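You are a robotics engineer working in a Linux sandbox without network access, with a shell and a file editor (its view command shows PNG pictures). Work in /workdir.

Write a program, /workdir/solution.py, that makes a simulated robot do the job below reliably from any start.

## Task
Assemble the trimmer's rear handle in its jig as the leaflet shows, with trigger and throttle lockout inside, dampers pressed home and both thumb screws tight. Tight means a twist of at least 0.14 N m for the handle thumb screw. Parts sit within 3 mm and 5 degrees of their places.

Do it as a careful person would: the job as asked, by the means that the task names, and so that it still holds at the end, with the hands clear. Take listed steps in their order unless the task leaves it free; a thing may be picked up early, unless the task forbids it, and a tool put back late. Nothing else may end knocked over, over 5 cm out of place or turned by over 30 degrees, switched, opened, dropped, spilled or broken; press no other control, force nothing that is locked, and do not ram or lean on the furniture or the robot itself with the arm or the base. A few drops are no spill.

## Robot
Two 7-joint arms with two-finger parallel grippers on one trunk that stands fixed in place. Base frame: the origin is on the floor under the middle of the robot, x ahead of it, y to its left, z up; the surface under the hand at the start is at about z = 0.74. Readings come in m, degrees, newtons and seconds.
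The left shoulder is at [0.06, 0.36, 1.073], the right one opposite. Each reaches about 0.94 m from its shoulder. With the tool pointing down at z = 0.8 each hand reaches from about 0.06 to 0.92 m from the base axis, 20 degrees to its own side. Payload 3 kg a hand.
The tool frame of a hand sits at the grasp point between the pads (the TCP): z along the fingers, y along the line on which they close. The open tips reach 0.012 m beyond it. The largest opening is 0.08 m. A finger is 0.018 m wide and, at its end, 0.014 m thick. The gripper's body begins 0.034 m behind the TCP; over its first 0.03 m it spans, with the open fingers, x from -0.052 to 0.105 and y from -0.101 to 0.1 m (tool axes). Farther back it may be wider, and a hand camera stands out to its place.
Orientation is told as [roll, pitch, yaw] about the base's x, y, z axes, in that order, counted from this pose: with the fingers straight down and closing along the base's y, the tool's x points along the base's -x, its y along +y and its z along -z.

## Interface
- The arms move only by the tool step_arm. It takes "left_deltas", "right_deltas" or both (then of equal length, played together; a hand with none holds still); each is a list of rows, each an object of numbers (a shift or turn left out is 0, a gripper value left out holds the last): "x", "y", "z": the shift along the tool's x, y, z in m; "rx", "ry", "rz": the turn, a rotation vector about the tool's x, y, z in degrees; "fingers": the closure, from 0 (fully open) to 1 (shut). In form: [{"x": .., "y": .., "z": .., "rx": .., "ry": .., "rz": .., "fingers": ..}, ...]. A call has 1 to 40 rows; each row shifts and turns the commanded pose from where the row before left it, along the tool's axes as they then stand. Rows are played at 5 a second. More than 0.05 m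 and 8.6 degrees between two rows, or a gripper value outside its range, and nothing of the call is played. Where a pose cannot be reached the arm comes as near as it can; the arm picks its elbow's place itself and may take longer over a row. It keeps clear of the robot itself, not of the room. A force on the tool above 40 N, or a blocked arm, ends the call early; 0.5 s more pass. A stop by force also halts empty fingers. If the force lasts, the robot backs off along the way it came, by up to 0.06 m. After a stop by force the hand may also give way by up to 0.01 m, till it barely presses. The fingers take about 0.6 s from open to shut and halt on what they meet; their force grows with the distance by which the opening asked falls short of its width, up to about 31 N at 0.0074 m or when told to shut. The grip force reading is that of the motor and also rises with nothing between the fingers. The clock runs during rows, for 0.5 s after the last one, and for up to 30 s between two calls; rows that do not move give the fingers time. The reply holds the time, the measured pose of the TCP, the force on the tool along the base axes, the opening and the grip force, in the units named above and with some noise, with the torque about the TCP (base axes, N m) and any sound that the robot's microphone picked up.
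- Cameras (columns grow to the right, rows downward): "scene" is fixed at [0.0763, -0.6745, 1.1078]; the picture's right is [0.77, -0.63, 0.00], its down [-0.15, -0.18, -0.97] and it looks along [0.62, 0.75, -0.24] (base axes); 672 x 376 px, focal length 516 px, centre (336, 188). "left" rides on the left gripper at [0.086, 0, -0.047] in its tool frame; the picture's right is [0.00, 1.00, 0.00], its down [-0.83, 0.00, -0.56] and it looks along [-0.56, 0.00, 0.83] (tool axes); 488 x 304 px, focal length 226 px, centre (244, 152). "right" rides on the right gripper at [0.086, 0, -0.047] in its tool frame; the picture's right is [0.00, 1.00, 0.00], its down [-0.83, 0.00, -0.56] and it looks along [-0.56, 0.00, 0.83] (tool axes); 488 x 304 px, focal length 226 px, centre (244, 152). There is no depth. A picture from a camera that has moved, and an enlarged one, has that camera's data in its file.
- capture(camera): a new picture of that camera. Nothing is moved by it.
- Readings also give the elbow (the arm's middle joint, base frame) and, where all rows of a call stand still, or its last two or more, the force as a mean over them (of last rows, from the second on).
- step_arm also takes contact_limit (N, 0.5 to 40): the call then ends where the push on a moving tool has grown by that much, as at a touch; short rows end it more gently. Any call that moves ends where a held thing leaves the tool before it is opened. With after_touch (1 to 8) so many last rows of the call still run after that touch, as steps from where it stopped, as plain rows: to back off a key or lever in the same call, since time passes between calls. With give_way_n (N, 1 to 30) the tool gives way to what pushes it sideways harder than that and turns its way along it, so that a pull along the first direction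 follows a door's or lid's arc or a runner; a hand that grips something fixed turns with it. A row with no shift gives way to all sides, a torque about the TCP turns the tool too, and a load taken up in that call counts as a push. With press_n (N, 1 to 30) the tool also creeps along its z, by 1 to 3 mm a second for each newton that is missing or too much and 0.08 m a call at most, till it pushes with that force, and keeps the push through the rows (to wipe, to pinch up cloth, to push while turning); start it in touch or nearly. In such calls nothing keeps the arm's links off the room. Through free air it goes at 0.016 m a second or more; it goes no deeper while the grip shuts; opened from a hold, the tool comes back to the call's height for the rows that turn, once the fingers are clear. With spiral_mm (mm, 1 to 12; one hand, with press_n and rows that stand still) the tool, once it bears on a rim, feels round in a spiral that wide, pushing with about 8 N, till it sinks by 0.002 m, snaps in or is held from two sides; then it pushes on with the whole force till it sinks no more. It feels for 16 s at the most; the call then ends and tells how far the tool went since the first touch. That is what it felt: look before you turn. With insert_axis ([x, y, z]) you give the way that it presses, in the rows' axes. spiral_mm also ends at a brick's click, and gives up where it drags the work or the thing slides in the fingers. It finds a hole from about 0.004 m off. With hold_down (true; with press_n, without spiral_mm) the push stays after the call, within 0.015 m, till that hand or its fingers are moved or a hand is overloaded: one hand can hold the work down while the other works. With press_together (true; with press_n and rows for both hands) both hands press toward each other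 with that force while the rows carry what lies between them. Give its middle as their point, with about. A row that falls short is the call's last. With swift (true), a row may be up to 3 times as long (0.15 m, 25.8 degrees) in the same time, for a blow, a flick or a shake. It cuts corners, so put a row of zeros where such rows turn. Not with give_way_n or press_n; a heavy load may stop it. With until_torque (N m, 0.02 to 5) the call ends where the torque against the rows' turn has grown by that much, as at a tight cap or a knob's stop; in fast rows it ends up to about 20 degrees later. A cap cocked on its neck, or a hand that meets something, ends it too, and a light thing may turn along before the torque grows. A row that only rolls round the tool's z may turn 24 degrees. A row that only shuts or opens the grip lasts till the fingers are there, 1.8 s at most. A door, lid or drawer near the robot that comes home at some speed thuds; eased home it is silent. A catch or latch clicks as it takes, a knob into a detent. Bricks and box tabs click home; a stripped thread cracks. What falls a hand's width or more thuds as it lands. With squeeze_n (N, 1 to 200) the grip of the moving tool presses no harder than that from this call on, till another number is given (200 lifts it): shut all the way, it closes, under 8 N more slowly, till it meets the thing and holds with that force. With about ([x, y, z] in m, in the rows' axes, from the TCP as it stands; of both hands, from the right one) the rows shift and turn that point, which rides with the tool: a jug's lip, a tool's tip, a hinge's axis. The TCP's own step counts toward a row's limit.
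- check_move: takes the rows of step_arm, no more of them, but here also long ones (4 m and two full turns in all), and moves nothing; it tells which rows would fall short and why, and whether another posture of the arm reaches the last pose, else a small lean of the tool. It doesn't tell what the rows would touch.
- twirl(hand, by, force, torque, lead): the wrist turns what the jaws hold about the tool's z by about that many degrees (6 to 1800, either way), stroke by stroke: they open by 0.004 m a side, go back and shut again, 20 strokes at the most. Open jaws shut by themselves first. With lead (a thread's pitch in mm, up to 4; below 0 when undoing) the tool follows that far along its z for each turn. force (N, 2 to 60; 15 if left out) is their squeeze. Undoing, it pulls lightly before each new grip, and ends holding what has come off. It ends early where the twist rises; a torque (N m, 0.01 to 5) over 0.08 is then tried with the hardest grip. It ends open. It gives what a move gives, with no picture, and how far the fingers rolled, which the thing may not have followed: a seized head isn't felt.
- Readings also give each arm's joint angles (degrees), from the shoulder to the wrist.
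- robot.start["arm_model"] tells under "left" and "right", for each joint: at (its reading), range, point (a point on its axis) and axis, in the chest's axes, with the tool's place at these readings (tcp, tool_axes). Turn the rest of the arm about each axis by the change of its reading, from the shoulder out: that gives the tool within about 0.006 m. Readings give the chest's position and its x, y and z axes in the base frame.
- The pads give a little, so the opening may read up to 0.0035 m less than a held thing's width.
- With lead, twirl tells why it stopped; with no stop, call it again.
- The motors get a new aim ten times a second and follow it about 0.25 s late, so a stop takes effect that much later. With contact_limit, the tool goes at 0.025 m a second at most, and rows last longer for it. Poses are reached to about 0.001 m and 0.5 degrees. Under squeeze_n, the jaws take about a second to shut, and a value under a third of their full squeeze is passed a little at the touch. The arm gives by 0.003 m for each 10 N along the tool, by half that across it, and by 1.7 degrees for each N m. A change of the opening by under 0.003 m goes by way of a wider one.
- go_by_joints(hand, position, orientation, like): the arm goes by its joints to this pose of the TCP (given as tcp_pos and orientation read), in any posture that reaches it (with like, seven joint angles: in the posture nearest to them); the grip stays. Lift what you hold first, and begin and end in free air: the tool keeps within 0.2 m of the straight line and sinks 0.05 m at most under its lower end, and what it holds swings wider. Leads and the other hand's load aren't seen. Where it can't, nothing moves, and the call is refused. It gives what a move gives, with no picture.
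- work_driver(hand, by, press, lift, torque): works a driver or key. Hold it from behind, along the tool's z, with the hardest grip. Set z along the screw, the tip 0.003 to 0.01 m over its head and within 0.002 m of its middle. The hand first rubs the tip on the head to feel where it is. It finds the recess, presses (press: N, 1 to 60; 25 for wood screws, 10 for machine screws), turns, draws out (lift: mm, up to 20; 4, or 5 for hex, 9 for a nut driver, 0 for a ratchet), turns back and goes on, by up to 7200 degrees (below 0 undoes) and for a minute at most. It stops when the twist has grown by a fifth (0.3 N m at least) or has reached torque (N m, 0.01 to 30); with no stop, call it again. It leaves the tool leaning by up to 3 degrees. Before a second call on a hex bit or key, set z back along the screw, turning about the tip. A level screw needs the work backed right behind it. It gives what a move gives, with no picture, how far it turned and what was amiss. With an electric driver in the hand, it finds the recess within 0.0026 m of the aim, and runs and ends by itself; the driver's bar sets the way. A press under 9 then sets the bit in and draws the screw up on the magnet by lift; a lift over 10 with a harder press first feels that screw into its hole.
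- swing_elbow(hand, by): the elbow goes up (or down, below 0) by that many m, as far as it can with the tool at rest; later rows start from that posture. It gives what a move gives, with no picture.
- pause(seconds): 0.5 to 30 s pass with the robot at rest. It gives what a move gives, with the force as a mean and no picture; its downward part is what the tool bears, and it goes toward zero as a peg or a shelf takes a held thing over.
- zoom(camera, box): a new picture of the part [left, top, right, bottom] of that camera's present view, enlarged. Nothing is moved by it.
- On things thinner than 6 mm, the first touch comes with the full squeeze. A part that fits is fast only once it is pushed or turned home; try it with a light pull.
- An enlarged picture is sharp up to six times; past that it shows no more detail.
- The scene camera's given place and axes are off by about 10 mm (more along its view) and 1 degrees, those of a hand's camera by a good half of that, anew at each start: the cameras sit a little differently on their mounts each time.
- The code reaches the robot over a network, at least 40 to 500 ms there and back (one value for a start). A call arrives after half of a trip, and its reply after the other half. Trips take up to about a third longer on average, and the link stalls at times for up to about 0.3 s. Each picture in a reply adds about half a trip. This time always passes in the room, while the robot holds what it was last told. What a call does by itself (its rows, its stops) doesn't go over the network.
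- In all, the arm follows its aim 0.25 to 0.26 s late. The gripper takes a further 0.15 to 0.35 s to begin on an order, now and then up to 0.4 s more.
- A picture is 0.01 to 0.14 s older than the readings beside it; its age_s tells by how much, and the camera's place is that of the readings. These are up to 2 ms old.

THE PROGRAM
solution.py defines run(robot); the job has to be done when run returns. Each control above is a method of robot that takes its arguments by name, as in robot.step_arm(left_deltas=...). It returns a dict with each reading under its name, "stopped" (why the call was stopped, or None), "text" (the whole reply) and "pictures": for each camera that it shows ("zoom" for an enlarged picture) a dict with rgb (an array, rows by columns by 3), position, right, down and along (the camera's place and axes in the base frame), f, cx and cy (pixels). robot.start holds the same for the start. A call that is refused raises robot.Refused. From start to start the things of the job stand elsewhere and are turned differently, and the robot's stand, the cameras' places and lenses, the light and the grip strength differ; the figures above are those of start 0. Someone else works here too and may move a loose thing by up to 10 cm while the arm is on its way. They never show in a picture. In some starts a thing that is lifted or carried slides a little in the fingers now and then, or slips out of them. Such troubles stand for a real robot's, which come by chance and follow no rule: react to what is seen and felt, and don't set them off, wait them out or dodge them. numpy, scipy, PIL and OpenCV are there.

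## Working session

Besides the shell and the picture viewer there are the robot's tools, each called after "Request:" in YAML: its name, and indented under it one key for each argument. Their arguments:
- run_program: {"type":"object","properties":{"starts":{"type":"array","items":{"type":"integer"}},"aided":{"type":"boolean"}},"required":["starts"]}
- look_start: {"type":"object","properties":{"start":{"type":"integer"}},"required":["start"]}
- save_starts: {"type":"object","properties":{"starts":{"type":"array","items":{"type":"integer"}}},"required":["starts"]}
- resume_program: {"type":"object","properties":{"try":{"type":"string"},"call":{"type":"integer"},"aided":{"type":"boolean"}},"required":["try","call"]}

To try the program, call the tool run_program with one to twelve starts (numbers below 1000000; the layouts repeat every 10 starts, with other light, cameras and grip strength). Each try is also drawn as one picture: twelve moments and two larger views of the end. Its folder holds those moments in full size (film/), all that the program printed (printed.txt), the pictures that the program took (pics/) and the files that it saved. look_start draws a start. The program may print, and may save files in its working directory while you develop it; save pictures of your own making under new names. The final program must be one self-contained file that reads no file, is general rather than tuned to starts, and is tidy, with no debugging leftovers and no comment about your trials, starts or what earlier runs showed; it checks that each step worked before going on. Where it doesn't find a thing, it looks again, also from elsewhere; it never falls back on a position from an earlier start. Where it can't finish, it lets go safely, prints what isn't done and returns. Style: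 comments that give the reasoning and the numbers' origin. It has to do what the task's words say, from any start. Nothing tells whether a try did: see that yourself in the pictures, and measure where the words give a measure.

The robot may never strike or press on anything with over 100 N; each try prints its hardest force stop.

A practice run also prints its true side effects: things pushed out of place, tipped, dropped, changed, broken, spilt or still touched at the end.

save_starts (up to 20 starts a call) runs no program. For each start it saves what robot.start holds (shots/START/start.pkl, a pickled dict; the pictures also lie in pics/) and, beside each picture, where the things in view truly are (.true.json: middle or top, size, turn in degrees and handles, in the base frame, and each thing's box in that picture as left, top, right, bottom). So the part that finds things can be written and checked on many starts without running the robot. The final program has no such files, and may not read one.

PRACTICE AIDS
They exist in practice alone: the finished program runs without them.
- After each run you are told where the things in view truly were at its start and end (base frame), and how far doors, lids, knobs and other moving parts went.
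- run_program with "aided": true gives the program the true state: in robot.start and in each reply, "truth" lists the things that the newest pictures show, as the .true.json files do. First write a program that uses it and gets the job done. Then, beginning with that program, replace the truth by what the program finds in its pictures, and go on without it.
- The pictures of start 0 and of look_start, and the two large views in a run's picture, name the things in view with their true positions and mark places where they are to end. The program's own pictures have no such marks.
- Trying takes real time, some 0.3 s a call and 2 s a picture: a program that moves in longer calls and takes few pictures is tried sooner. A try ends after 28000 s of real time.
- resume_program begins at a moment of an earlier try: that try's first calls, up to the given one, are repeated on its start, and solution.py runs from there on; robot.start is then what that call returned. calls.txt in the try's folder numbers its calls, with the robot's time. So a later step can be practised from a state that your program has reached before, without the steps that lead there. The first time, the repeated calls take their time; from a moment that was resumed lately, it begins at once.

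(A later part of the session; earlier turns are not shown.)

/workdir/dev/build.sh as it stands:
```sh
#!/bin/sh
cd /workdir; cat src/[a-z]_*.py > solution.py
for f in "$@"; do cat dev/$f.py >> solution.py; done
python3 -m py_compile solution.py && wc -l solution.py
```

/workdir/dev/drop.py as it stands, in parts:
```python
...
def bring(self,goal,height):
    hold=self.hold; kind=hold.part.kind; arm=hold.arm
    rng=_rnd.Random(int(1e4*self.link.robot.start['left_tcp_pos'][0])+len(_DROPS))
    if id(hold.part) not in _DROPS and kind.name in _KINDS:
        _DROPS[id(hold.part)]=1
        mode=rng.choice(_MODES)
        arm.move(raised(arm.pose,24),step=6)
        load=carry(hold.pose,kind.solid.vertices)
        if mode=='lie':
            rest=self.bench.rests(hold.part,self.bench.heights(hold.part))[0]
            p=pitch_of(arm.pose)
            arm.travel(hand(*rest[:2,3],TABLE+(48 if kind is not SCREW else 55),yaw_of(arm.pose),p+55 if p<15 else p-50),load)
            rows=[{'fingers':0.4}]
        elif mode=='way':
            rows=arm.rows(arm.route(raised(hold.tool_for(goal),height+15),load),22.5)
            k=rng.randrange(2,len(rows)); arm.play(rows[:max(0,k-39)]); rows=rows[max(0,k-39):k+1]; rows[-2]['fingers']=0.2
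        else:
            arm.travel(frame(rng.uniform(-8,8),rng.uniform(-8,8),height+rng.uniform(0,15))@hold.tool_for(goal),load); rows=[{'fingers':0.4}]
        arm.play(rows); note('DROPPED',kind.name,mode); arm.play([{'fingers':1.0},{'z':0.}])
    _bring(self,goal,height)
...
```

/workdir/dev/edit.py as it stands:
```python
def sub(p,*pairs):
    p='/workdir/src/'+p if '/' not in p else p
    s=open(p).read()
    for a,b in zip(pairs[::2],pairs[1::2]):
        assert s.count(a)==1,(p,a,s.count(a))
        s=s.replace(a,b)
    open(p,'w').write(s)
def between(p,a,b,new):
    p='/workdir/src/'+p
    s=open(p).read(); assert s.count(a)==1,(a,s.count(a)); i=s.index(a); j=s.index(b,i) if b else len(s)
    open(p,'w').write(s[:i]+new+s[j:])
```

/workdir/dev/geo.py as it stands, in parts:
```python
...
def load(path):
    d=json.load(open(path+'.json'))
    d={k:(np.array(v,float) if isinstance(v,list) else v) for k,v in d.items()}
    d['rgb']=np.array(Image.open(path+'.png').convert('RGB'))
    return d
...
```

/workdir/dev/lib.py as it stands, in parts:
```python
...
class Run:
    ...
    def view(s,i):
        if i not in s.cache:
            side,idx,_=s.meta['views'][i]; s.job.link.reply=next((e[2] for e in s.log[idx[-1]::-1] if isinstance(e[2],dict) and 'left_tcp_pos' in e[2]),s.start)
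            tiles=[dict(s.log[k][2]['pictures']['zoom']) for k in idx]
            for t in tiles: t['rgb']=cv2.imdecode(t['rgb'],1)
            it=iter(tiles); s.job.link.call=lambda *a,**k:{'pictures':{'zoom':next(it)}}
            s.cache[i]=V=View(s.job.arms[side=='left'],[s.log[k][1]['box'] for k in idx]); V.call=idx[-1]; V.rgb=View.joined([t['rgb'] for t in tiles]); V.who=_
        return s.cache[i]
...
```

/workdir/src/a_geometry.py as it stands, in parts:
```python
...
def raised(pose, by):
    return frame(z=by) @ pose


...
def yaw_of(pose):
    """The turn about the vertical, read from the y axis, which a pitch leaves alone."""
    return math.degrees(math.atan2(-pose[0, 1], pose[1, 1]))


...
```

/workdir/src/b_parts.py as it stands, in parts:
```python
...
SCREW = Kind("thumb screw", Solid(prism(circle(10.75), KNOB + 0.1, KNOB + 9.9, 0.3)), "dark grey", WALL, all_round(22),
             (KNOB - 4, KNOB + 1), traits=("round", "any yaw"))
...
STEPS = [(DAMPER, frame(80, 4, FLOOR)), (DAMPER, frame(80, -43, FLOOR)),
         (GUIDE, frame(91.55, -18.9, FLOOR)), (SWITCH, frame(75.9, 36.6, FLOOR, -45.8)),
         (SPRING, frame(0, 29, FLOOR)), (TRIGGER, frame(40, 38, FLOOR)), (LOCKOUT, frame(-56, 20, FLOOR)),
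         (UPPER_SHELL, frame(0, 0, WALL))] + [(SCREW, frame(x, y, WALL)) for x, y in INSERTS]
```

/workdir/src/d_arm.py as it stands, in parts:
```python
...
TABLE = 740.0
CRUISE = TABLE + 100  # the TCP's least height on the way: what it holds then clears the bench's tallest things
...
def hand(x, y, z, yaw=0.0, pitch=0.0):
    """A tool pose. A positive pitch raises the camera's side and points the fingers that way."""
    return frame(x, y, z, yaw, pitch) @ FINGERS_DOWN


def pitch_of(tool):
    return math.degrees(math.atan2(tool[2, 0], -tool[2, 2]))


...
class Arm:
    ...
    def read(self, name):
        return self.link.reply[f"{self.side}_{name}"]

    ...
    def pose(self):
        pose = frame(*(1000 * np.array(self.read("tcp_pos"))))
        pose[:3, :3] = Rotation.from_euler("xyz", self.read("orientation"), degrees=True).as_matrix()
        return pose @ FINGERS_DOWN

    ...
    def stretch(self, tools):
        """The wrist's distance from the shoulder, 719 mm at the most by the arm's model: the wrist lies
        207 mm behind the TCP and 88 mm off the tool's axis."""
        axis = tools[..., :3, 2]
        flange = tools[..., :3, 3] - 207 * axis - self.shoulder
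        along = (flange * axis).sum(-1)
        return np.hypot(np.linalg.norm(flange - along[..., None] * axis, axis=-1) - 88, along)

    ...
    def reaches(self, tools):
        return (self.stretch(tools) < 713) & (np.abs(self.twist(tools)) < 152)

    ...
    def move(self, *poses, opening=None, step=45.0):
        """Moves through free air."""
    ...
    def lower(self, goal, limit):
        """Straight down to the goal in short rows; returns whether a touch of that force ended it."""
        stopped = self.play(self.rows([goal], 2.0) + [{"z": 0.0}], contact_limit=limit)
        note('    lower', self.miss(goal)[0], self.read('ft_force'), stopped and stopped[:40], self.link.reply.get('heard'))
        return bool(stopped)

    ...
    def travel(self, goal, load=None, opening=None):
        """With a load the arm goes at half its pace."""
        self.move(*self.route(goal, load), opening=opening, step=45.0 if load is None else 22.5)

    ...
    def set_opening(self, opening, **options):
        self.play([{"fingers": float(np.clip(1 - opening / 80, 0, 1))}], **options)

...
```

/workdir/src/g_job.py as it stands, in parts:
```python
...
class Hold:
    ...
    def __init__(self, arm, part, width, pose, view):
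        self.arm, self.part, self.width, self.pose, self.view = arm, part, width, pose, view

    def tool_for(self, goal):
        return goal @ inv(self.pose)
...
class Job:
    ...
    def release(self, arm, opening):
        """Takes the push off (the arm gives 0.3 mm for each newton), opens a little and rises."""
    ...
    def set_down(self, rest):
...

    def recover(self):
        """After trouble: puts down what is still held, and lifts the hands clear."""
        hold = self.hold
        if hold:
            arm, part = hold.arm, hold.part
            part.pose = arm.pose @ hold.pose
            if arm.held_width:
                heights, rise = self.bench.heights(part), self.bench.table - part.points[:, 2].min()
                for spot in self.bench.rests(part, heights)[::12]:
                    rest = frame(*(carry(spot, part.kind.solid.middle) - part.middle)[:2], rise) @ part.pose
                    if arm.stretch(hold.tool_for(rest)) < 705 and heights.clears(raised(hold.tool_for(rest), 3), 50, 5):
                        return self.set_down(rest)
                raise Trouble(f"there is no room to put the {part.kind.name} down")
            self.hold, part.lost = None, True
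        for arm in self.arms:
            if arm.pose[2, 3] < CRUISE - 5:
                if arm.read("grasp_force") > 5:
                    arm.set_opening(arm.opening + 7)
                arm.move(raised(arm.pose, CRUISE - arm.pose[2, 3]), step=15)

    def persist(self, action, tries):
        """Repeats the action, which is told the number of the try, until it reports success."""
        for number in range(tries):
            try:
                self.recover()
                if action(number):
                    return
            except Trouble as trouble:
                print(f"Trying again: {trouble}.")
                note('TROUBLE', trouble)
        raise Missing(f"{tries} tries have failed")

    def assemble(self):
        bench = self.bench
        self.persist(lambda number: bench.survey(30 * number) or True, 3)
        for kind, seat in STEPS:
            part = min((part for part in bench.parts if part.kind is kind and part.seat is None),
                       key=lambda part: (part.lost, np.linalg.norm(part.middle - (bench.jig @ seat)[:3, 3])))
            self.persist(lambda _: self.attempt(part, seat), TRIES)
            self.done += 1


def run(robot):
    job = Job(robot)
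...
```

```bash
cd /workdir; cat dev/rec.py; cat dev/lib.py; cat dev/edit.py dev/n.sh dev/truth.py dev/show.py; ls runs; nproc
```

```text
# ---- development only: records every reply, view and fit
import pickle as _pk, time as _tm, traceback as _tb, sys as _sys
_run=run; _VIEWS=[]; _FITS=[]; _JOB=[]; _REC=[]
class _Rec:
    def __init__(s,robot): s._r=robot; s.start=robot.start; s.Refused=robot.Refused; s.log=[]
    def __getattr__(s,name):
        def f(**k):
            try: r=getattr(s._r,name)(**k)
            except s._r.Refused as e: s.log.append((name,k,str(e))); raise
            s.log.append((name,k,r)); return r
        return f
_vi=View.__init__
def _vinit(s,arm,tiles):
    _vi(s,arm,tiles); s.id=len(_VIEWS); n=len(_REC[0].log)
    _VIEWS.append((arm.side,list(range(n-len(tiles),n)),_sys._getframe(1 if _sys._getframe(1).f_code.co_name[:4]!='look' else 2).f_code.co_name))
View.__init__=_vinit
_refine=refine
_recog=recognise
def recognise(kind,views,guess,heights):
    n=len(_FITS); out=_recog(kind,views,guess,heights); del _FITS[n:]
    _FITS.append((kind.name,[v.id for v in views],guess,(),{"parts":[(p.kind.name,p.pose,p.lost) for p in _JOB[0].bench.parts]},out[::-1],"recognise")); return out
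def refine(kind,views,pose,*a,**k):
    out=_refine(kind,views,pose,*a,**k)
    _FITS.append((kind.name,[v.id for v in views],pose,a,{},out,_sys._getframe(1).f_code.co_name)); return out
_ji=Job.__init__
def _jinit(s,robot): _ji(s,robot); _JOB.append(s)
Job.__init__=_jinit
def _meta():
    j=_JOB[0]
    return dict(views=_VIEWS,fits=_FITS,jig=j.bench.jig,offsets={a.side:a.offset for a in j.arms},arms={a.side:(a.mount,None,a.table_colour) for a in j.arms},parts=[(p.kind.name,p.pose,p.seat) for p in j.bench.parts],others=j.bench.others,bare=j.bench.bare)
def run(robot):
    rec=_Rec(robot); _REC.append(rec); t=_tm.process_time()
    try: _run(rec)
    except Exception as e: print(repr(e)); note(_tb.format_exc())
    print('calls',len(rec.log),'cpu',round(_tm.process_time()-t,1))
    for n,k,r in rec.log:
        if isinstance(r,dict):
            if n!='zoom': r['pictures']={}
            for p in r.get('pictures',{}).values(): p['rgb']=cv2.imencode('.png',p['rgb'])[1]
    _pk.dump((robot.start,rec.log),open('log.pkl','wb')); _pk.dump(_meta(),open('meta.pkl','wb'))
    open('notes.txt','w').write('\n'.join(_NOTES)+'\n')
_NOTES=[]
def note(*things):
    def s(t):
        if isinstance(t,np.ndarray): return '['+' '.join(f'{v:.2f}'.rstrip('0').rstrip('.') for v in t.ravel())+']'
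        if isinstance(t,(float,np.floating)): return f'{t:.2f}'
        return str(t)
    _NOTES.append(f'{len(_REC[0].log):3d} '+' '.join(map(s,things)))
import glob,pickle,sys,re,time
from PIL import Image
exec(''.join(open(f).read() for f in sorted(glob.glob('/workdir/src/[a-z]_*.py'))))
np.set_printoptions(suppress=True,linewidth=160)
def loadlog(run):
    start,log=pickle.load(open(glob.glob(f'/workdir/runs/{run}*/log.pkl')[0],'rb'))
    for n,k,r in log:
        if isinstance(r,dict):
            for p in r.get('pictures',{}).values(): p['rgb']=cv2.imdecode(p['rgb'],1)
    return start,log
class Done(Exception): pass
class Replay:
    """feeds the recorded replies back; moves are matched loosely"""
    class Refused(Exception): pass
    def __init__(s,run): s.start,s.log=loadlog(run); s.i=0
    def __getattr__(s,name):
        def f(**k):
            if s.i>=len(s.log): raise Done('log ended')
            n,kk,r=s.log[s.i]; s.i+=1
            if n!=name: raise Done(f'call {s.i}: log has {n}, asked {name}')
            if isinstance(r,str): raise s.Refused(r)
            return r
        return f
_init=View.__init__
ALL=[]
def draw(view,items,gam=0.8):
    im=np.ascontiguousarray((255*(view.rgb/255.)**gam).astype(np.uint8))
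    f=view.fingers().astype(np.uint8); im[(f>0)&(cv2.erode(f,np.ones((3,3)))==0)]=(255,0,255)
    for solid,pose in [(s,p) for k,p in items for s,_ in k.looks]:
        ic=inv(view.camera)@pose; p,n=solid.silhouette(view,ic,int(65*solid.radius**.5))
        for x,y in np.round(view.pixels(carry(ic,p))).astype(int): im[y,x]=(0,255,255)
    return np.ascontiguousarray(im[::-1,::-1])
def sheet(ims,out,cols=4):
    h=max(i.shape[0] for i in ims); w=max(i.shape[1] for i in ims); W=np.zeros((h*((len(ims)+cols-1)//cols),w*cols,3),np.uint8)
    for k,im in enumerate(ims): W[k//cols*h:k//cols*h+im.shape[0],k%cols*w:k%cols*w+im.shape[1]]=im
    Image.fromarray(W).save('/workdir/pics/'+out+'.png')
KINDS={k.name:k for k in [LOWER_SHELL]+[k for k,_ in STEPS]}
class Run:
    """a recorded run's views and fits, rebuilt with the present code"""
    def __init__(s,run):
        s.dir=glob.glob(f'/workdir/runs/{run}*/')[0]
        s.start,s.log=pickle.load(open(s.dir+'log.pkl','rb')); s.meta=m=pickle.load(open(s.dir+'meta.pkl','rb'))
        class R: start=s.start
        s.job=j=Job(R); j.jig=j.bench.jig=m['jig']; s.fits=m['fits']; s.cache={}
        for a in j.arms: a.mount,_,a.table_colour=m['arms'][a.side]; a.calibrated=True
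        for a in j.arms: a.offset=m.get('offsets',{}).get(a.side,np.zeros(3))
    def view(s,i):
        if i not in s.cache:
            side,idx,_=s.meta['views'][i]; s.job.link.reply=next((e[2] for e in s.log[idx[-1]::-1] if isinstance(e[2],dict) and 'left_tcp_pos' in e[2]),s.start)
            tiles=[dict(s.log[k][2]['pictures']['zoom']) for k in idx]
            for t in tiles: t['rgb']=cv2.imdecode(t['rgb'],1)
            it=iter(tiles); s.job.link.call=lambda *a,**k:{'pictures':{'zoom':next(it)}}
            s.cache[i]=V=View(s.job.arms[side=='left'],[s.log[k][1]['box'] for k in idx]); V.call=idx[-1]; V.rgb=View.joined([t['rgb'] for t in tiles]); V.who=_
        return s.cache[i]
def label(im,t): cv2.putText(im,t,(3,14),0,0.5,(255,255,255),2); cv2.putText(im,t,(3,14),0,0.5,(0,0,0),1); return im
def sub(p,*pairs):
    p='/workdir/src/'+p if '/' not in p else p
    s=open(p).read()
    for a,b in zip(pairs[::2],pairs[1::2]):
        assert s.count(a)==1,(p,a,s.count(a))
        s=s.replace(a,b)
    open(p,'w').write(s)
def between(p,a,b,new):
    p='/workdir/src/'+p
    s=open(p).read(); assert s.count(a)==1,(a,s.count(a)); i=s.index(a); j=s.index(b,i) if b else len(s)
    open(p,'w').write(s[:i]+new+s[j:])
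#!/bin/sh
# n.sh RUN pattern
for f in /workdir/runs/$1*/notes.txt; do echo "== $f"; grep -v '^  File\|^    [a-z~^]\|Traceback' $f | grep -E "$2" | cut -c1-${3:-170}; done
# truth.py RUN name lo-hi : the true state of things with that name over the calls
import pickle,sys,glob
start,log=pickle.load(open(glob.glob(f'/workdir/runs/{sys.argv[1]}*/log.pkl')[0],'rb'))
lo,hi=map(int,sys.argv[3].split('-')) if len(sys.argv)>3 else (0,9999)
last=None
for i,(n,k,r) in enumerate(log):
    if lo<=i+1<=hi and isinstance(r,dict) and 'truth' in r:
        T=r['truth']; T=T if isinstance(T,list) else T.get('things',T)
        s=sorted((*[round(1000*v) for v in t['centre']],t.get('yaw'),t.get('tilt')) for t in T if sys.argv[2] in t['name'])
        if s and s!=last: print(i+1,n,r.get('time_s',''),s); last=s
# show.py RUN kind-substring[,..] [callers] : overlays of the fits
from lib import *
r=Run(sys.argv[1]); names=sys.argv[2].split(','); callers=sys.argv[3].split(',') if len(sys.argv)>3 and sys.argv[3] else None
lo,hi=(map(int,sys.argv[4].split('-'))) if len(sys.argv)>4 else (0,99999)
last={}
for name,vs,p0,a,k,(p,share),who in r.fits:
    if any(n in name for n in names) and who not in('candidates','find_jig') and (not callers or who in callers): last[vs[-1]]=name,p,share,who
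ims=[]
for v,(name,p,share,who) in last.items():
    V=r.view(v)
    if lo<=V.call<=hi: ims.append(label(cv2.resize(draw(V,[(KINDS[name],p)],0.7),(488,304),interpolation=cv2.INTER_AREA),f'{V.call} v{v} {who} {share:.2f}'))
sheet(ims[:20],'a',4); print(len(ims))
002_start1
003_start0
004_start0
005_start0
006_start7
007_start7
008_start7
009_start7
010_start0
010_start2
010_start5
011_start0
012_start0
012_start1
012_start3
012_start4
013_start0
013_start3
013_start4
014_start3
014_start5
015_start0
016_start0
2
```

```bash
cd /workdir; ls runs/016*; tail -30 runs/016*/notes.txt | cut -c1-220; tail -12 runs/016*/calls.txt | cut -c1-300
```

```text
calls.txt
film
film.png
log.pkl
meta.pkl
notes.txt
pics
printed.txt
solution.py
 62 cable guide [(0.99, 632, -219, -141)]
 62 damper [(0.99, 670, -246, 0), (0.99, 721, -232, 0)]
 62 thumb screw [(0.87, 893, -139, 0), (0.63, 899, -305, 0)]
 62 return spring [(1.09, 758, -198, 0), (0.71, 680, -594, 0), (0.62, 675, -228, 0), (0.53, 677, -259, 0)]
 62 plan damper right direct cost 1.25 pitch 0.00 0.00 yaw 30.00 grip [0 0 23.5] stretch 594.20 681.87
 65   measured damper 1 [722.52 -229.79 740.26 0 0 -0.01] change [1.51 1.97 -0.01] 1.00
 65 plan damper right direct cost 0.64 pitch 0.00 0.00 yaw 30.00 grip [0 0 23.5] stretch 596.03 681.87
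 67     lower [0.22 0.11 -0.44] [0.1, -0.3, 0.9] None None
 68   measured damper 2 [722.46 -229.88 740.41 0 0 -0.01] change [-0.06 -0.09 0.15] 0.37
 70   shut 16.20 30.90 [0.0, -0.5, 1.4]
 71   in hand [-0.72 -0.21 0.18 -0.13 -0.39 -0.07] 1.00
 73 TROUBLE the right arm fell 28 mm and 1 degrees short
 73 TROUBLE there is no room to put the damper down
 73 TROUBLE there is no room to put the damper down
 73 TROUBLE there is no room to put the damper down
 73 TROUBLE there is no room to put the damper down
 73 TROUBLE there is no room to put the damper down
 73 TROUBLE there is no room to put the damper down
 73 TROUBLE there is no room to put the damper down
 73 Traceback (most recent call last):
  File "solution.py", line 1723, in run
    try: _run(rec)
         ~~~~^^^^^
  File "solution.py", line 1686, in run
    job.recover()
    ~~~~~~~~~~~^^
  File "solution.py", line 1649, in recover
    raise Trouble(f"there is no room to put the {part.kind.name} down")
<run_path>.Trouble: there is no room to put the damper down

62 78.5 s zoom
63 93.5 s step_arm
64 96.3 s step_arm
65 96.5 s zoom
66 97.9 s step_arm
67 100.1 s step_arm
68 100.2 s zoom
69 101.4 s step_arm
70 102.2 s step_arm
71 102.3 s zoom
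72 104.3 s step_arm
73 109.4 s step_arm
```

```bash
cd /workdir/dev; cat > /tmp/q.py <<'E'
import pickle,glob
start,log=pickle.load(open(glob.glob('/workdir/runs/016*/log.pkl')[0],'rb'))
n,k,r=log[72]
print(n,len(k['right_deltas'])); print(r['text'][:1500])
print(start['arm_model']['right'])
E
python3 /tmp/q.py
```

```text
step_arm 23
time_s: 109.4
left_tcp_pos: [0.4307, 0.4711, 0.9405]
left_orientation: [-0.2, 0.0, 27.2]
left_ft_force: [-0.3, 1.1, -0.7]
left_ft_torque: [0.01, 0.01, 0.02]
left_opening: 0.08
left_grasp_force: 0.0
left_joint angles: [27.6, -21.1, -47.4, 156.2, -23.7, 40.9, 27.6]
left_elbow: [0.0338, 0.4432, 1.39]
right_tcp_pos: [0.5945, -0.0929, 0.8151]
right_orientation: [0.3, 55.0, 30.6]
right_ft_force: [0.4, 0.4, -0.1]
right_ft_torque: [-0.03, -0.02, 0.0]
right_opening: 0.0162
right_grasp_force: 31.1
right_joint angles: [30.6, 82.1, -11.6, 24.7, 7.1, 128.5, -5.9]
right_elbow: [0.3477, -0.2112, 1.037]
right hand out of reach, approached as far as the arm can: row 21 (row 21: the arm is stretched; short by 0.01 m and 0.0 degrees)
right joints allow a turn about the tool's z of: [130.0, -210.0]
chest position: [0.0002, -0.0001, 1.0732]
chest axes: [[1.0, 0.0, -0.0001], [0.0, 1.0, 0.0001], [0.0001, -0.0001, 1.0]]
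{'at': [4.92, 11.51, 4.48, 114.5, -1.1, 54.02, 9.98], 'range': [[-164.0, 164.0], [-99.0, 99.0], [-164.0, 164.0], [6.0, 174.0], [-164.0, 164.0], [-33.0, 179.0], [-209.0, 119.0]], 'point': [[0.06, -0.36, 0.0], [0.06, -0.36, 0.0], [0.1228, -0.3546, 0.3096], [0.2026, -0.3413, 0.2932], [0.5567, -0.2807, 0.1344], [0.5567, -0.2807, 0.1344], [0.6433, -0.2655, 0.0274]], 'axis': [[0.0, 0.0, 1.0], [-0.0858, 0.9963, 0.0], [0.1988, 0.0171, 0.9799], [-0.1617, 0.9867, 0.0156], [0.7971, 0.1399, -0.5874], [-0.1729, 0.9849, 0.0], [0.0001, 0.0001, -1.0]], 'slides': [False, False, False, False, False, False, False], 'tcp': [0.6434, -0.2655, -0.0726], 'tool_axes': [[-1.0, 0.0004, -0.0001], [0.0004, 1.0, 0.0001], [0.0001, 0.0001, -1.0]]}
```

```bash
cd /workdir/dev; cat > /tmp/e.py <<'E'
from edit import *
between('g_job.py','    def recover(self):','    def persist','''    def recover(self):
        """After trouble: puts what is still held back where it came from, and lifts the hands clear."""
        hold = self.hold
        if hold and hold.arm.held_width:
            self.set_down(hold.origin)
        elif hold:
            self.hold, hold.part.pose, hold.part.lost = None, hold.arm.pose @ hold.pose, True
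        for arm in self.arms:
            if arm.pose[2, 3] < CRUISE - 5:
                if arm.read("grasp_force") > 5:
                    arm.set_opening(arm.opening + 7)
                arm.move(raised(arm.pose, CRUISE - arm.pose[2, 3]), step=15)

''')
sub('g_job.py','''        self.arm, self.part, self.width, self.pose, self.view = arm, part, width, pose, view
''','''        self.arm, self.part, self.width, self.pose, self.view = arm, part, width, pose, view
        self.origin = view.tool @ pose
''')
between('g_job.py','def run(robot):',None,'''    def retire(self):
        """Leaves nothing in the fingers, and both hands clear of the work."""
        for action in [self.recover] * 2 + [self.lay_down] + [arm.park for arm in self.arms]:
            try:
                action()
            except Trouble as trouble:
                print(f"While clearing away: {trouble}.")

    def lay_down(self):
        """The last resort for a part that is still held: down until it touches, and let go there."""
        if self.hold:
            arm = self.hold.arm
            arm.lower(raised(arm.pose, TABLE - arm.pose[2, 3]), 3)
            self.release(arm, self.hold.width + 8)


def run(robot):
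    job = Job(robot)
    try:
        job.assemble()
        print("The handle is assembled and both thumb screws are tight.")
    except Missing as reason:
        print(f"Stopped: {reason}. Not done: {', '.join(kind.name for kind, _ in STEPS[job.done:])}.")
    finally:
        job.retire()
''')
sub('g_job.py','''            self.done += 1


    def retire''','''            self.done += 1

    def retire''')
sub('/workdir/dev/drop.py','''            p=pitch_of(arm.pose)
            arm.travel(hand(*rest[:2,3],TABLE+(48 if kind is not SCREW else 55),yaw_of(arm.pose),p+55 if p<15 else p-50),load)
''','''            p=pitch_of(arm.pose)
            opts=[hand(*rest[:2,3],TABLE+(48 if kind is not SCREW else 55),yaw,p+55 if p<15 else p-50) for yaw in range(0,360,20)]
            arm.travel(rng.choice([o for o in opts if arm.reaches(o) and arm.stretch(o)<690]),load)
''')
E
python3 /tmp/e.py 2>&1 || (cd /workdir/dev && PYTHONPATH=. python3 /tmp/e.py); ./build.sh rec
```

```text
Traceback (most recent call last):
  File "/tmp/e.py", line 1, in <module>
    from edit import *
ModuleNotFoundError: No module named 'edit'
1746 solution.py
```

Request:
run_program:
  starts: [1,2,3,5,6,7,8,9]
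  aided: true

```text
start 1: the program ran to its end; ended at 605 s after 429 calls; force stops 0; side effects: none; picture: runs/017_start1/film.png
truly, at the start (base frame, m): upper handle shell middle [0.943, 0.315, 0.747], turned -163.0 degrees; throttle trigger middle [0.684, 0.379, 0.749], turned 6.0 degrees; throttle lockout lever middle [0.657, 0.228, 0.749], turned 73.0 degrees; return spring middle [0.641, -0.15, 0.749], turned 121.0 degrees; stop switch middle [0.738, -0.27, 0.749], turned 87.0 degrees; throttle cable guide middle [0.884, -0.131, 0.749], turned -173.0 degrees; vibration damper middle [0.662, 0.107, 0.749], turned -43.0 degrees; vibration damper middle [0.587, -0.138, 0.749], turned -5.0 degrees; handle thumb screw middle [0.805, -0.152, 0.757], turned 81.0 degrees; handle thumb screw middle [0.786, -0.357, 0.757], turned -124.0 degrees; line eyelet middle [0.665, -0.41, 0.75], turned -90.0 degrees; screw block middle [0.85, -0.25, 0.753], turned -90.0 degrees; line eyelet middle [0.665, -0.485, 0.75], turned -84.0 degrees; lower handle shell middle [0.769, 0.001, 0.763], turned -90.0 degrees; line head housing middle [0.795, -0.48, 0.761], turned -80.0 degrees; feed spring middle [0.67, -0.59, 0.747], turned -90.0 degrees
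truly, at the end (base frame, m): upper handle shell middle [0.943, 0.315, 0.747], turned -163.0 degrees; throttle trigger middle [0.684, 0.379, 0.749], turned 6.0 degrees; throttle lockout lever middle [0.657, 0.228, 0.749], turned 73.0 degrees; return spring middle [0.641, -0.15, 0.749], turned 121.0 degrees; stop switch middle [0.738, -0.27, 0.749], turned 87.0 degrees; throttle cable guide middle [0.884, -0.131, 0.749], turned -173.0 degrees; vibration damper middle [0.662, 0.107, 0.749], turned -43.0 degrees; vibration damper middle [0.773, -0.08, 0.77], turned 7.0 degrees; handle thumb screw middle [0.824, -0.182, 0.751], turned -73.0 degrees; handle thumb screw middle [0.786, -0.357, 0.757], turned -124.0 degrees; line eyelet middle [0.665, -0.485, 0.75], turned -84.0 degrees; line eyelet middle [0.665, -0.41, 0.75], turned -90.0 degrees; feed spring middle [0.67, -0.59, 0.747], turned -90.0 degrees; line head housing middle [0.795, -0.48, 0.761], turned -80.0 degrees
Trying again: the damper doesn't go in.
Trying again: the damper doesn't go in.
Trying again: the damper doesn't go in.
Trying again: the damper doesn't go in.
Trying again: the damper doesn't go in.
Trying again: the damper doesn't go in.
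Trying again: the damper doesn't go in.
Stopped: 8 tries have failed. Not done: damper, damper, cable guide, stop switch, return spring, trigger, throttle lockout, upper shell, thumb screw, thumb screw.
calls 429 cpu 37.6

start 2: the program ran to its end; ended at 180 s after 144 calls; force stops 0; side effects: none; picture: runs/017_start2/film.png
truly, at the start (base frame, m): upper handle shell middle [0.886, 0.07, 0.747], turned -78.0 degrees; throttle trigger middle [0.727, 0.025, 0.749], turned 168.0 degrees; throttle lockout lever middle [0.681, 0.173, 0.749], turned 131.0 degrees; return spring middle [0.621, -0.096, 0.749], turned 80.0 degrees; stop switch middle [0.716, -0.394, 0.749], turned -2.0 degrees; throttle cable guide middle [0.643, -0.286, 0.749], turned -61.0 degrees; vibration damper middle [0.614, -0.239, 0.749], turned 57.0 degrees; vibration damper middle [0.763, -0.367, 0.749], turned -168.0 degrees; handle thumb screw middle [0.695, -0.138, 0.757], turned 35.0 degrees; handle thumb screw middle [0.939, -0.282, 0.757], turned 42.0 degrees; lower handle shell middle [0.819, -0.199, 0.763], turned -90.0 degrees; line eyelet middle [0.715, -0.61, 0.75], turned -90.0 degrees
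truly, at the end (base frame, m): upper handle shell middle [0.886, 0.07, 0.747], turned -78.0 degrees; throttle trigger middle [0.727, 0.025, 0.749], turned 168.0 degrees; throttle lockout lever middle [0.681, 0.173, 0.749], turned 131.0 degrees; return spring middle [0.621, -0.096, 0.749], turned 80.0 degrees; stop switch middle [0.716, -0.394, 0.749], turned -2.0 degrees; throttle cable guide middle [0.643, -0.286, 0.749], turned -61.0 degrees; vibration damper middle [0.614, -0.239, 0.749], turned 57.0 degrees; vibration damper middle [0.763, -0.367, 0.749], turned -168.0 degrees; handle thumb screw middle [0.695, -0.138, 0.757], turned 35.0 degrees; handle thumb screw middle [0.939, -0.282, 0.757], turned 42.0 degrees; line eyelet middle [0.715, -0.61, 0.75], turned -90.0 degrees; line eyelet middle [0.715, -0.685, 0.75], turned -84.0 degrees
Trying again: the lower shell doesn't fit its pictures.
Trying again: the lower shell doesn't fit its pictures.
Trying again: the right arm fell 15 mm and 6 degrees short.
Stopped: 3 tries have failed. Not done: damper, damper, cable guide, stop switch, return spring, trigger, throttle lockout, upper shell, thumb screw, thumb screw.
calls 144 cpu 10.1

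start 3: the program ran to its end; ended at 548 s after 393 calls; force stops 0; side effects: none; picture: runs/017_start3/film.png
truly, at the start (base frame, m): upper handle shell middle [0.785, 0.109, 0.747], turned -106.0 degrees; throttle trigger middle [0.625, -0.098, 0.749], turned 156.0 degrees; throttle lockout lever middle [0.653, 0.219, 0.749], turned -90.0 degrees; return spring middle [0.884, -0.136, 0.749], turned -112.0 degrees; stop switch middle [0.728, -0.46, 0.749], turned 9.0 degrees; throttle cable guide middle [0.622, -0.317, 0.749], turned -13.0 degrees; vibration damper middle [0.762, -0.306, 0.749], turned -1.0 degrees; vibration damper middle [0.612, -0.487, 0.749], turned -50.0 degrees; handle thumb screw middle [0.693, -0.296, 0.757], turned -166.0 degrees; handle thumb screw middle [0.778, -0.356, 0.757], turned 104.0 degrees; line eyelet middle [0.665, -0.56, 0.75], turned -90.0 degrees
truly, at the end (base frame, m): upper handle shell middle [0.785, 0.109, 0.747], turned -106.0 degrees; throttle trigger middle [0.625, -0.098, 0.749], turned 156.0 degrees; throttle lockout lever middle [0.653, 0.219, 0.749], turned -90.0 degrees; stop switch middle [0.81, -0.234, 0.765], turned -135.0 degrees; throttle cable guide middle [0.751, -0.252, 0.765], turned -90.0 degrees; vibration damper middle [0.774, -0.234, 0.766], turned 73.0 degrees; vibration damper middle [0.727, -0.234, 0.766], turned -140.0 degrees; handle thumb screw middle [0.693, -0.296, 0.757], turned -166.0 degrees; handle thumb screw middle [0.778, -0.356, 0.757], turned 104.0 degrees; cracked pulley middle [0.795, 0.545, 0.756], turned -90.0 degrees
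Trying again: the cable guide doesn't go in.
Trying again: the return spring isn't where it was.
Trying again: the return spring isn't where it was.
Stopped: the return spring is nowhere to be seen. Not done: return spring, trigger, throttle lockout, upper shell, thumb screw, thumb screw.
calls 393 cpu 67.5

start 5: the program ran to its end; ended at 430 s after 286 calls; force stops 0; side effects: none; picture: runs/017_start5/film.png
truly, at the start (base frame, m): upper handle shell middle [0.768, 0.311, 0.747], turned -72.0 degrees; throttle trigger middle [0.596, 0.16, 0.749], turned 31.0 degrees; throttle lockout lever middle [0.623, 0.264, 0.749], turned 103.0 degrees; return spring middle [0.884, 0.062, 0.749], turned 138.0 degrees; stop switch middle [0.756, -0.295, 0.749], turned 113.0 degrees; throttle cable guide middle [0.634, -0.336, 0.749], turned -173.0 degrees; vibration damper middle [0.915, -0.289, 0.749], turned 17.0 degrees; vibration damper middle [0.791, -0.194, 0.749], turned 148.0 degrees; handle thumb screw middle [0.696, -0.273, 0.757], turned 46.0 degrees; handle thumb screw middle [0.758, -0.145, 0.757], turned 47.0 degrees; line eyelet middle [0.665, -0.41, 0.75], turned -90.0 degrees; line eyelet middle [0.665, -0.485, 0.75], turned -84.0 degrees; screw block middle [0.85, -0.25, 0.753], turned -90.0 degrees; line head housing middle [0.795, -0.48, 0.761], turned -80.0 degrees
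truly, at the end (base frame, m): upper handle shell middle [0.768, 0.311, 0.747], turned -72.0 degrees; throttle trigger middle [0.596, 0.16, 0.749], turned 31.0 degrees; throttle lockout lever middle [0.623, 0.264, 0.749], turned 103.0 degrees; return spring middle [0.909, 0.067, 0.75], turned 34.0 degrees; stop switch middle [0.81, -0.085, 0.765], turned -137.0 degrees; vibration damper middle [0.727, -0.085, 0.766], turned -83.0 degrees; vibration damper middle [0.774, -0.085, 0.766], turned 72.0 degrees; handle thumb screw middle [0.696, -0.273, 0.757], turned 46.0 degrees; handle thumb screw middle [0.758, -0.145, 0.757], turned 47.0 degrees; line eyelet middle [0.665, -0.485, 0.75], turned -84.0 degrees; feed spring middle [0.67, -0.59, 0.747], turned -90.0 degrees; line head housing middle [0.795, -0.48, 0.761], turned -80.0 degrees
Trying again: there is no way to take the return spring.
Trying again: there is no way to take the return spring.
Trying again: there is no way to take the return spring.
Trying again: there is no way to take the return spring.
Trying again: there is no way to take the return spring.
Trying again: the return spring isn't where it was.
Trying again: there is no way to take the return spring.
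Trying again: the part has slipped out of the fingers.
Stopped: 8 tries have failed. Not done: return spring, trigger, throttle lockout, upper shell, thumb screw, thumb screw.
calls 286 cpu 57.4

start 6: the program ran to its end; ended at 1075 s after 728 calls; force stops 0; side effects: none; picture: runs/017_start6/film.png
truly, at the start (base frame, m): upper handle shell middle [0.873, 0.179, 0.747], turned -89.0 degrees; throttle trigger middle [0.67, 0.058, 0.749], turned 178.0 degrees; throttle lockout lever middle [0.669, 0.195, 0.749], turned 164.0 degrees; return spring middle [0.773, -0.385, 0.749], turned -124.0 degrees; stop switch middle [0.585, -0.512, 0.749], turned 105.0 degrees; throttle cable guide middle [0.609, -0.079, 0.749], turned -29.0 degrees; vibration damper middle [0.711, -0.4, 0.749], turned 109.0 degrees; vibration damper middle [0.627, -0.266, 0.749], turned 169.0 degrees; handle thumb screw middle [0.792, -0.306, 0.757], turned -16.0 degrees; handle thumb screw middle [0.639, -0.191, 0.757], turned -108.0 degrees; line eyelet middle [0.665, -0.56, 0.75], turned -90.0 degrees; line eyelet middle [0.665, -0.635, 0.75], turned -84.0 degrees; feed spring middle [0.67, -0.74, 0.747], turned -90.0 degrees; screw block middle [0.85, -0.4, 0.753], turned -90.0 degrees; lower handle shell middle [0.769, -0.149, 0.763], turned -90.0 degrees; line head housing middle [0.795, -0.63, 0.761], turned -80.0 degrees
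truly, at the end (base frame, m): upper handle shell middle [0.873, 0.179, 0.747], turned -89.0 degrees; throttle trigger middle [0.67, 0.058, 0.749], turned 178.0 degrees; throttle lockout lever middle [0.669, 0.195, 0.749], turned 164.0 degrees; return spring middle [0.798, -0.154, 0.765], turned -84.0 degrees; stop switch middle [0.809, -0.234, 0.765], turned -136.0 degrees; throttle cable guide middle [0.75, -0.252, 0.765], turned -90.0 degrees; vibration damper middle [0.726, -0.234, 0.766], turned 173.0 degrees; vibration damper middle [0.773, -0.234, 0.766], turned -37.0 degrees; handle thumb screw middle [0.792, -0.306, 0.757], turned -16.0 degrees; handle thumb screw middle [0.639, -0.191, 0.757], turned -108.0 degrees; line eyelet middle [0.665, -0.56, 0.75], turned -90.0 degrees; cracked pulley middle [0.795, 0.545, 0.756], turned -90.0 degrees; line head housing middle [0.795, -0.63, 0.761], turned -80.0 degrees
Trying again: the part has slipped out of the fingers.
Trying again: the damper isn't where it was.
Trying again: the part has slipped out of the fingers.
Trying again: the part has slipped out of the fingers.
Trying again: the return spring isn't where it was.
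Trying again: the right arm fell 10 mm and 9 degrees short.
Trying again: the right arm fell 10 mm and 8 degrees short.
Trying again: the right arm fell 5 mm and 4 degrees short.
Trying again: the right arm fell 11 mm and 9 degrees short.
Trying again: the right arm fell 6 mm and 4 degrees short.
Trying again: the right arm fell 10 mm and 9 degrees short.
Stopped: 8 tries have failed. Not done: return spring, trigger, throttle lockout, upper shell, thumb screw, thumb screw.
calls 728 cpu 168.8

start 7: the program ran to its end; ended at 1158 s after 533 calls; force stops 0; side effects: none; picture: runs/017_start7/film.png
truly, at the start (base frame, m): upper handle shell middle [0.888, 0.109, 0.747], turned -110.0 degrees; throttle trigger middle [0.641, -0.01, 0.749], turned 13.0 degrees; throttle lockout lever middle [0.734, 0.067, 0.749], turned -114.0 degrees; stop switch middle [0.594, -0.318, 0.749], turned -180.0 degrees; throttle cable guide middle [0.604, -0.43, 0.749], turned 66.0 degrees; vibration damper middle [0.661, -0.544, 0.749], turned -75.0 degrees; vibration damper middle [0.628, -0.183, 0.749], turned -154.0 degrees; handle thumb screw middle [0.796, -0.37, 0.757], turned -125.0 degrees; handle thumb screw middle [0.675, -0.445, 0.757], turned 97.0 degrees; lower handle shell middle [0.769, -0.199, 0.763], turned -90.0 degrees; line eyelet middle [0.665, -0.61, 0.75], turned -90.0 degrees
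truly, at the end (base frame, m): upper handle shell middle [0.769, -0.199, 0.773], turned -90.0 degrees; throttle trigger middle [0.79, -0.232, 0.765], turned -93.0 degrees; throttle lockout lever middle [0.809, -0.182, 0.765], turned -89.0 degrees; stop switch middle [0.809, -0.285, 0.765], turned -136.0 degrees; throttle cable guide middle [0.75, -0.303, 0.765], turned -90.0 degrees; vibration damper middle [0.773, -0.285, 0.766], turned -95.0 degrees; handle thumb screw middle [0.75, -0.27, 0.777], turned 160.0 degrees; handle thumb screw middle [0.736, -0.109, 0.777], turned -98.0 degrees; line eyelet middle [0.665, -0.61, 0.75], turned -90.0 degrees; line eyelet middle [0.665, -0.685, 0.75], turned -84.0 degrees; cracked pulley middle [0.795, 0.495, 0.756], turned -90.0 degrees; feed spring middle [0.67, -0.79, 0.747], turned -90.0 degrees
Trying again: the return spring isn't where it was.
Trying again: the return spring isn't where it was.
Trying again: the return spring isn't where it was.
Trying again: the return spring isn't where it was.
Trying again: the return spring isn't where it was.
The handle is assembled and both thumb screws are tight.
calls 533 cpu 77.3

start 8: the program ran to its end; ended at 709 s after 412 calls; force stops 0; side effects: none; picture: runs/017_start8/film.png
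truly, at the start (base frame, m): upper handle shell middle [0.886, 0.216, 0.747], turned 162.0 degrees; throttle trigger middle [0.621, -0.034, 0.749], turned 49.0 degrees; throttle lockout lever middle [0.643, 0.22, 0.749], turned 9.0 degrees; return spring middle [0.888, 0.084, 0.749], turned -93.0 degrees; stop switch middle [0.807, -0.447, 0.749], turned -161.0 degrees; throttle cable guide middle [0.681, -0.25, 0.749], turned 154.0 degrees; vibration damper middle [0.771, -0.298, 0.749], turned 70.0 degrees; vibration damper middle [0.608, -0.204, 0.749], turned 8.0 degrees; handle thumb screw middle [0.597, -0.306, 0.757], turned 25.0 degrees; handle thumb screw middle [0.57, -0.152, 0.757], turned -26.0 degrees; line eyelet middle [0.665, -0.51, 0.75], turned -90.0 degrees; line eyelet middle [0.665, -0.585, 0.75], turned -84.0 degrees; screw block middle [0.85, -0.35, 0.753], turned -90.0 degrees; lower handle shell middle [0.769, -0.099, 0.763], turned -90.0 degrees; line head housing middle [0.795, -0.58, 0.761], turned -80.0 degrees
truly, at the end (base frame, m): upper handle shell middle [0.886, 0.216, 0.747], turned 162.0 degrees; throttle trigger middle [0.621, -0.034, 0.749], turned 49.0 degrees; throttle lockout lever middle [0.643, 0.22, 0.749], turned 9.0 degrees; return spring middle [0.591, -0.081, 0.749], turned -88.0 degrees; stop switch middle [0.808, -0.185, 0.765], turned -135.0 degrees; throttle cable guide middle [0.749, -0.202, 0.765], turned -90.0 degrees; vibration damper middle [0.772, -0.185, 0.766], turned -4.0 degrees; vibration damper middle [0.725, -0.185, 0.766], turned 9.0 degrees; handle thumb screw middle [0.597, -0.306, 0.757], turned 25.0 degrees; handle thumb screw middle [0.57, -0.152, 0.757], turned -26.0 degrees; line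 head housing middle [0.795, -0.58, 0.761], turned -80.0 degrees; cracked pulley middle [0.795, 0.595, 0.756], turned -90.0 degrees
Trying again: the lower shell doesn't fit its pictures.
Trying again: the cable guide isn't seen as it was in the fingers.
Trying again: the part has slipped out of the fingers.
Trying again: the return spring isn't where it was.
Trying again: the return spring isn't where it was.
Trying again: the return spring isn't where it was.
Trying again: the return spring isn't where it was.
Trying again: the return spring isn't where it was.
Trying again: the return spring isn't where it was.
Trying again: the return spring isn't where it was.
Stopped: 8 tries have failed. Not done: return spring, trigger, throttle lockout, upper shell, thumb screw, thumb screw.
calls 412 cpu 77.0

start 9: the program ran to its end; ended at 604 s after 411 calls; force stops 0; side effects: none; picture: runs/017_start9/film.png
truly, at the start (base frame, m): upper handle shell middle [0.823, 0.169, 0.747], turned -92.0 degrees; throttle trigger middle [0.653, 0.227, 0.749], turned -167.0 degrees; throttle lockout lever middle [0.595, -0.01, 0.749], turned -55.0 degrees; return spring middle [0.687, 0.097, 0.749], turned -144.0 degrees; stop switch middle [0.664, -0.277, 0.749], turned -21.0 degrees; throttle cable guide middle [0.569, -0.281, 0.749], turned 86.0 degrees; vibration damper middle [0.642, -0.13, 0.749], turned 103.0 degrees; vibration damper middle [0.641, -0.36, 0.749], turned 160.0 degrees; handle thumb screw middle [0.703, -0.352, 0.757], turned -94.0 degrees; handle thumb screw middle [0.669, -0.183, 0.757], turned -113.0 degrees; line eyelet middle [0.665, -0.51, 0.75], turned -90.0 degrees; line eyelet middle [0.665, -0.585, 0.75], turned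 -84.0 degrees; lower handle shell middle [0.769, -0.099, 0.763], turned -90.0 degrees; screw block middle [0.85, -0.35, 0.753], turned -90.0 degrees; feed spring middle [0.67, -0.69, 0.747], turned -90.0 degrees; line head housing middle [0.795, -0.58, 0.761], turned -80.0 degrees
truly, at the end (base frame, m): upper handle shell middle [0.823, 0.169, 0.747], turned -92.0 degrees; throttle trigger middle [0.653, 0.227, 0.749], turned -167.0 degrees; throttle lockout lever middle [0.595, -0.01, 0.749], turned -55.0 degrees; return spring middle [0.741, -0.079, 0.757], turned -97.0 degrees; stop switch middle [0.808, -0.184, 0.765], turned -137.0 degrees; throttle cable guide middle [0.749, -0.202, 0.765], turned -90.0 degrees; vibration damper middle [0.772, -0.184, 0.766], turned 150.0 degrees; vibration damper middle [0.725, -0.184, 0.766], turned 84.0 degrees; handle thumb screw middle [0.703, -0.352, 0.757], turned -94.0 degrees; handle thumb screw middle [0.669, -0.183, 0.757], turned -113.0 degrees; cracked pulley middle [0.795, 0.595, 0.756], turned -90.0 degrees
Trying again: the return spring isn't where it was.
Trying again: the return spring isn't where it was.
Trying again: the return spring isn't where it was.
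Trying again: the part has slipped out of the fingers.
Stopped: the return spring is nowhere to be seen. Not done: return spring, trigger, throttle lockout, upper shell, thumb screw, thumb screw.
calls 411 cpu 75.3
```

```bash
cd /workdir; cut -c1-200 runs/017_start1/notes.txt | head -90
```

```text
 32 jig? 0.60 0.00 [931.67 308.53 751.5 0 -0 -158.17]
 32 jig? 0.73 0.68 [767.11 -2.84 750.69 0 -0 -89.22]
 32 jig? 0.70 1.00 [773.43 -1.13 753.57 0 0 -89.49]
 44 calibrated right [2.32 -0.68 -0.53 -1.05 0.17 0.51] [768.72 -4.5 751.29 0 0 -90.09] 0.75
 46     lower [-0.68 -1.08 -11.11] [-0.8, -0.3, -1.0] stopped in row 7 (right hand): the force None
 47 calibrated right [1.88 0.3 -1.99 -0.92 0.3 0.55] [768.5 -4.51 752.38 0 0 -90.08] 0.73
 61 calibrated left [2.36 -2.62 -8.4 -0.12 -0.01 0.14] [768.88 -4.38 750.71 0 0 -89.99] 0.84
 61 calibrated left [2.57 -2.06 -9.84 -0.15 -0.08 0.25] [768.72 -4.33 752.36 0 0 -90.12] 0.84
 61 upper shell [(0.58, 938, 313, -163)]
 61 throttle lockout [(1.05, 664, 190, 73)]
 61 trigger [(1.07, 693, 399, 6)]
 61 stop switch [(1.1, 742, -270, 87)]
 61 cable guide [(0.98, 889, -130, -172)]
 61 damper [(1.02, 660, 107, 0), (0.97, 585, -138, 1)]
 61 thumb screw [(1.02, 804, -152, -1), (0.98, 786, -360, 0)]
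 61 return spring [(0.95, 641, -151, 0), (0.63, 604, -145, 0), (0.61, 978, -181, 0), (0.59, 802, -142, 0)]
 61 plan damper right direct cost 1.26 pitch 0.00 -0.00 yaw 45.00 grip [0 0 23.5] stretch 492.76 681.25
 65   measured damper 1 [587.44 -137.24 740.39 0 0 0.87] change [2.17 1.25 0.01] 1.00
 65 plan damper right direct cost 0.64 pitch 0.00 -0.00 yaw 45.00 grip [0 0 23.5] stretch 495.19 681.25
 68     lower [-0.66 1.16 0.59] [-0.3, -0.3, -0.3] None None
 69   measured damper 2 [587.43 -137.27 740.43 0 0 0.87] change [-0.01 -0.03 0.05] 0.25
 72   shut 16.60 37.90 [-0.4, 0.6, 0.3]
 73   in hand [-1.56 -1.44 0.8 -0.03 0.01 -0.23] 0.60
 76   hold [0 0] 0.80 0.80 fit [1.2 0.02 -1.28 -0.18 1.17 -0.07] 1.00 16.60
 84   hold [0 0] 0.78 0.78 fit [1.91 -0.1 -1.36 -0.33 -1.07 -0.04] 1.00 16.60
 84   aligned [0.38 0.18 -0.44] 0.33
 85     lower [-0.15 -0.2 -16.42] [-1.1, -0.4, 1.3] stopped in row 6 (right hand): the force None
 86     pressed 12 {'spiral_mm': 3} [-0.1, 0.3, 0.6] snap d): it sank and bears again, or is held from two sides; the commanded pose is now the measured one
 87   hold [0 0] 0.77 0.77 fit [2.86 -0.15 -1.74 -0.14 -1.88 -0.03] 0.97 16.60
 87   gap -0.38 [-2.05 -1.7 0.38]
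 93   shell [767.92 -5.63 752.38 0 0 -90.06] 0.82 change [1.12 -0.58 -0 0 0 0.02]
 95   share 0.70
 95   sits damper [0.56 -0.04 2.69] 2.66 [1.13 -2.86 104.96] time 148.10
 95 plan damper right direct cost 1.32 pitch 2.56 -0.00 yaw 165.00 grip [0 0 23.5] stretch 672.93 680.35
 97   measured damper 1 [773.73 -85.2 759.05 -1.06 -2.45 14.91] change [0.91 0.61 -0.03] 0.87
 97 plan damper right direct cost 0.66 pitch 2.56 -0.00 yaw 165.00 grip [0 0 23.5] stretch 673.99 680.35
 99     lower [0.58 -0.6 -0.17] [0.4, 0.6, 0.8] None None
100   measured damper 2 [773.63 -85.28 758.81 -1.06 -2.45 14.91] change [-0.1 -0.09 -0.24] 0.78
104   shut 16.70 38.30 [0.7, 0.7, -0.6]
105   in hand [0.09 -0 -0.23 -0.29 -0 -0.15] 0.82
108   hold [0 0] 0.78 0.78 fit [1.28 -0.2 0.44 0.13 -6.67 0.01] 0.97 16.70
113   hold [-0.15 -0.6] 0.39 0.48 fit [-0.21 -0.23 1.01 1.2 0.29 0.04] 0.97 16.40
113   SLID
115   hold [0 0] 0.94 0.94 fit [-0.18 0.14 0.13 0.55 0.01 0.12] 0.95 16.40
115   aligned [-0.19 0.29 -0.24] 0.29
116     lower [-0.97 -0.74 -18.64] [-0.4, 0.0, 0.3] stopped in row 5 (right hand): the force None
117     pressed 12 {'spiral_mm': 3} [0.0, -0.4, 2.6] None d): it sank and bears again, or is held from two sides; the commanded pose is now the measured one
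118   hold [0 1.2] 0.41 0.61 fit [-0.09 0.11 -1.11 2.3 -2.18 0.19] 0.95 16.60
118   SLID
118   gap 9.35 [-0.7 0.23 -9.35]
121   hold [0.15 -0.15] 0.63 0.64 fit [0.09 0.55 0.32 -0.45 -1.72 -0.06] 0.99 15.80
121   aligned [-0.21 0.18 -0.95] 0.36
122     lower [-0.9 -0.97 -12.45] [-0.3, -0.1, 0.5] stopped in row 8 (right hand): the force None
123     pressed 12 {} [-3.8, 0.4, 10.9] None 
124   hold [0.3 0.15] 0.54 0.55 fit [0.29 0.46 -0.05 -0.03 -3.45 -0.1] 0.98 15.80
124   gap 9.55 [-1.7 -1.27 -9.55]
128   hold [0.3 0.15] 0.51 0.53 fit [0.39 0.4 -0.02 -0.29 -3.96 -0.14] 0.99 15.80
128   aligned [-0.11 -0.19 -0.55] 0.22
129     lower [-0.1 0.53 -12.15] [0.1, -0.2, 0.1] stopped in row 9 (right hand): the force None
130     pressed 12 {} [-1.6, -0.1, 12.1] None 
131   hold [0.3 0.15] 0.54 0.55 fit [0.35 0.4 -0.1 -0.23 -3.43 -0.1] 0.98 15.80
131   gap 9.75 [-2.1 -0.37 -9.75]
133 TROUBLE the damper doesn't go in
136   hold [0.15 0.15] 0.51 0.52 fit [0.32 0.48 -0.14 -0.26 -3.42 -0.07] 1.00 15.80
138     lower [-0.47 -0.33 -13.03] [0.6, 0.3, 0.0] stopped in row 3 (right hand): the force None
141 plan damper right direct cost 0.66 pitch 2.57 -0.00 yaw 165.00 grip [0 0 23.5] stretch 673.93 680.35
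143   measured damper 1 [770.76 -82.22 758.86 -1.05 -2.46 14.91] change [-3.01 3.17 0.06] 0.90
143 plan damper right direct cost 0.66 pitch 2.57 -0.00 yaw 165.00 grip [0 0 23.5] stretch 672.31 680.35
145     lower [-0.09 -0.33 -0.87] [-0.6, -0.5, 0.8] None None
146   measured damper 2 [770.65 -82.24 758.97 -1.05 -2.46 14.91] change [-0.11 -0.02 0.11] 0.41
148   shut 15.70 38.00 [0.0, 1.6, 2.3]
149   in hand [0.58 -0.54 0.97 0.16 -0.03 -0.05] 0.64
152   hold [0 0] 0.76 0.76 fit [3.7 0.14 -2 -0.2 -6 -0.02] 1.00 15.70
155   hold [0 0] 0.77 0.77 fit [4.2 0.2 -2.12 0.1 -6.79 -0.03] 1.00 15.70
155   aligned [-0.05 -0.39 -0.45] 0.28
156     lower [-0 -0.62 -9.45] [0.0, 0.0, -0.7] stopped in row 10 (right hand): the forc None
157     pressed 12 {} [0.7, 0.6, 11.5] None 
158   hold [0 0.3] 0.50 0.51 fit [3.57 0.4 -2.05 0.13 -2.62 -0] 1.00 15.80
158   gap 6.95 [-1.2 -0.82 -6.95]
170   hold [0 0.3] 0.48 0.49 fit [3.62 0.46 -1.91 0.5 -3.49 0.06] 1.00 15.80
170   aligned [0.66 -0.35 -0.15] 0.25
171     lower [-1.3 0.48 -9.35] [-0.1, 0.2, -0.4] stopped in row 10 (right hand): the forc None
172     pressed 12 {} [-1.9, -2.2, 11.6] None 
173   hold [0 0.3] 0.49 0.50 fit [3.69 0.41 -2.05 0.17 -2.97 0.02] 1.00 15.80
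173   gap 6.75 [-1.4 -0.22 -6.75]
179   hold [0 0.3] 0.49 0.50 fit [3.67 0.46 -1.93 0.46 -3.52 0.04] 1.00 15.80
179   aligned [0.13 0.37 -0.65] 0.20
180     lower [-0.8 -0.12 -8.85] [0.0, 0.4, 1.0] stopped in row 10 (right hand): the forc None
181     pressed 12 {} [-1.4, 0.5, 11.1] None 
182   hold [0.15 0.3] 0.50 0.51 fit [3.79 0.43 -2.1 0.19 -3.09 0.08] 1.00 15.80
```

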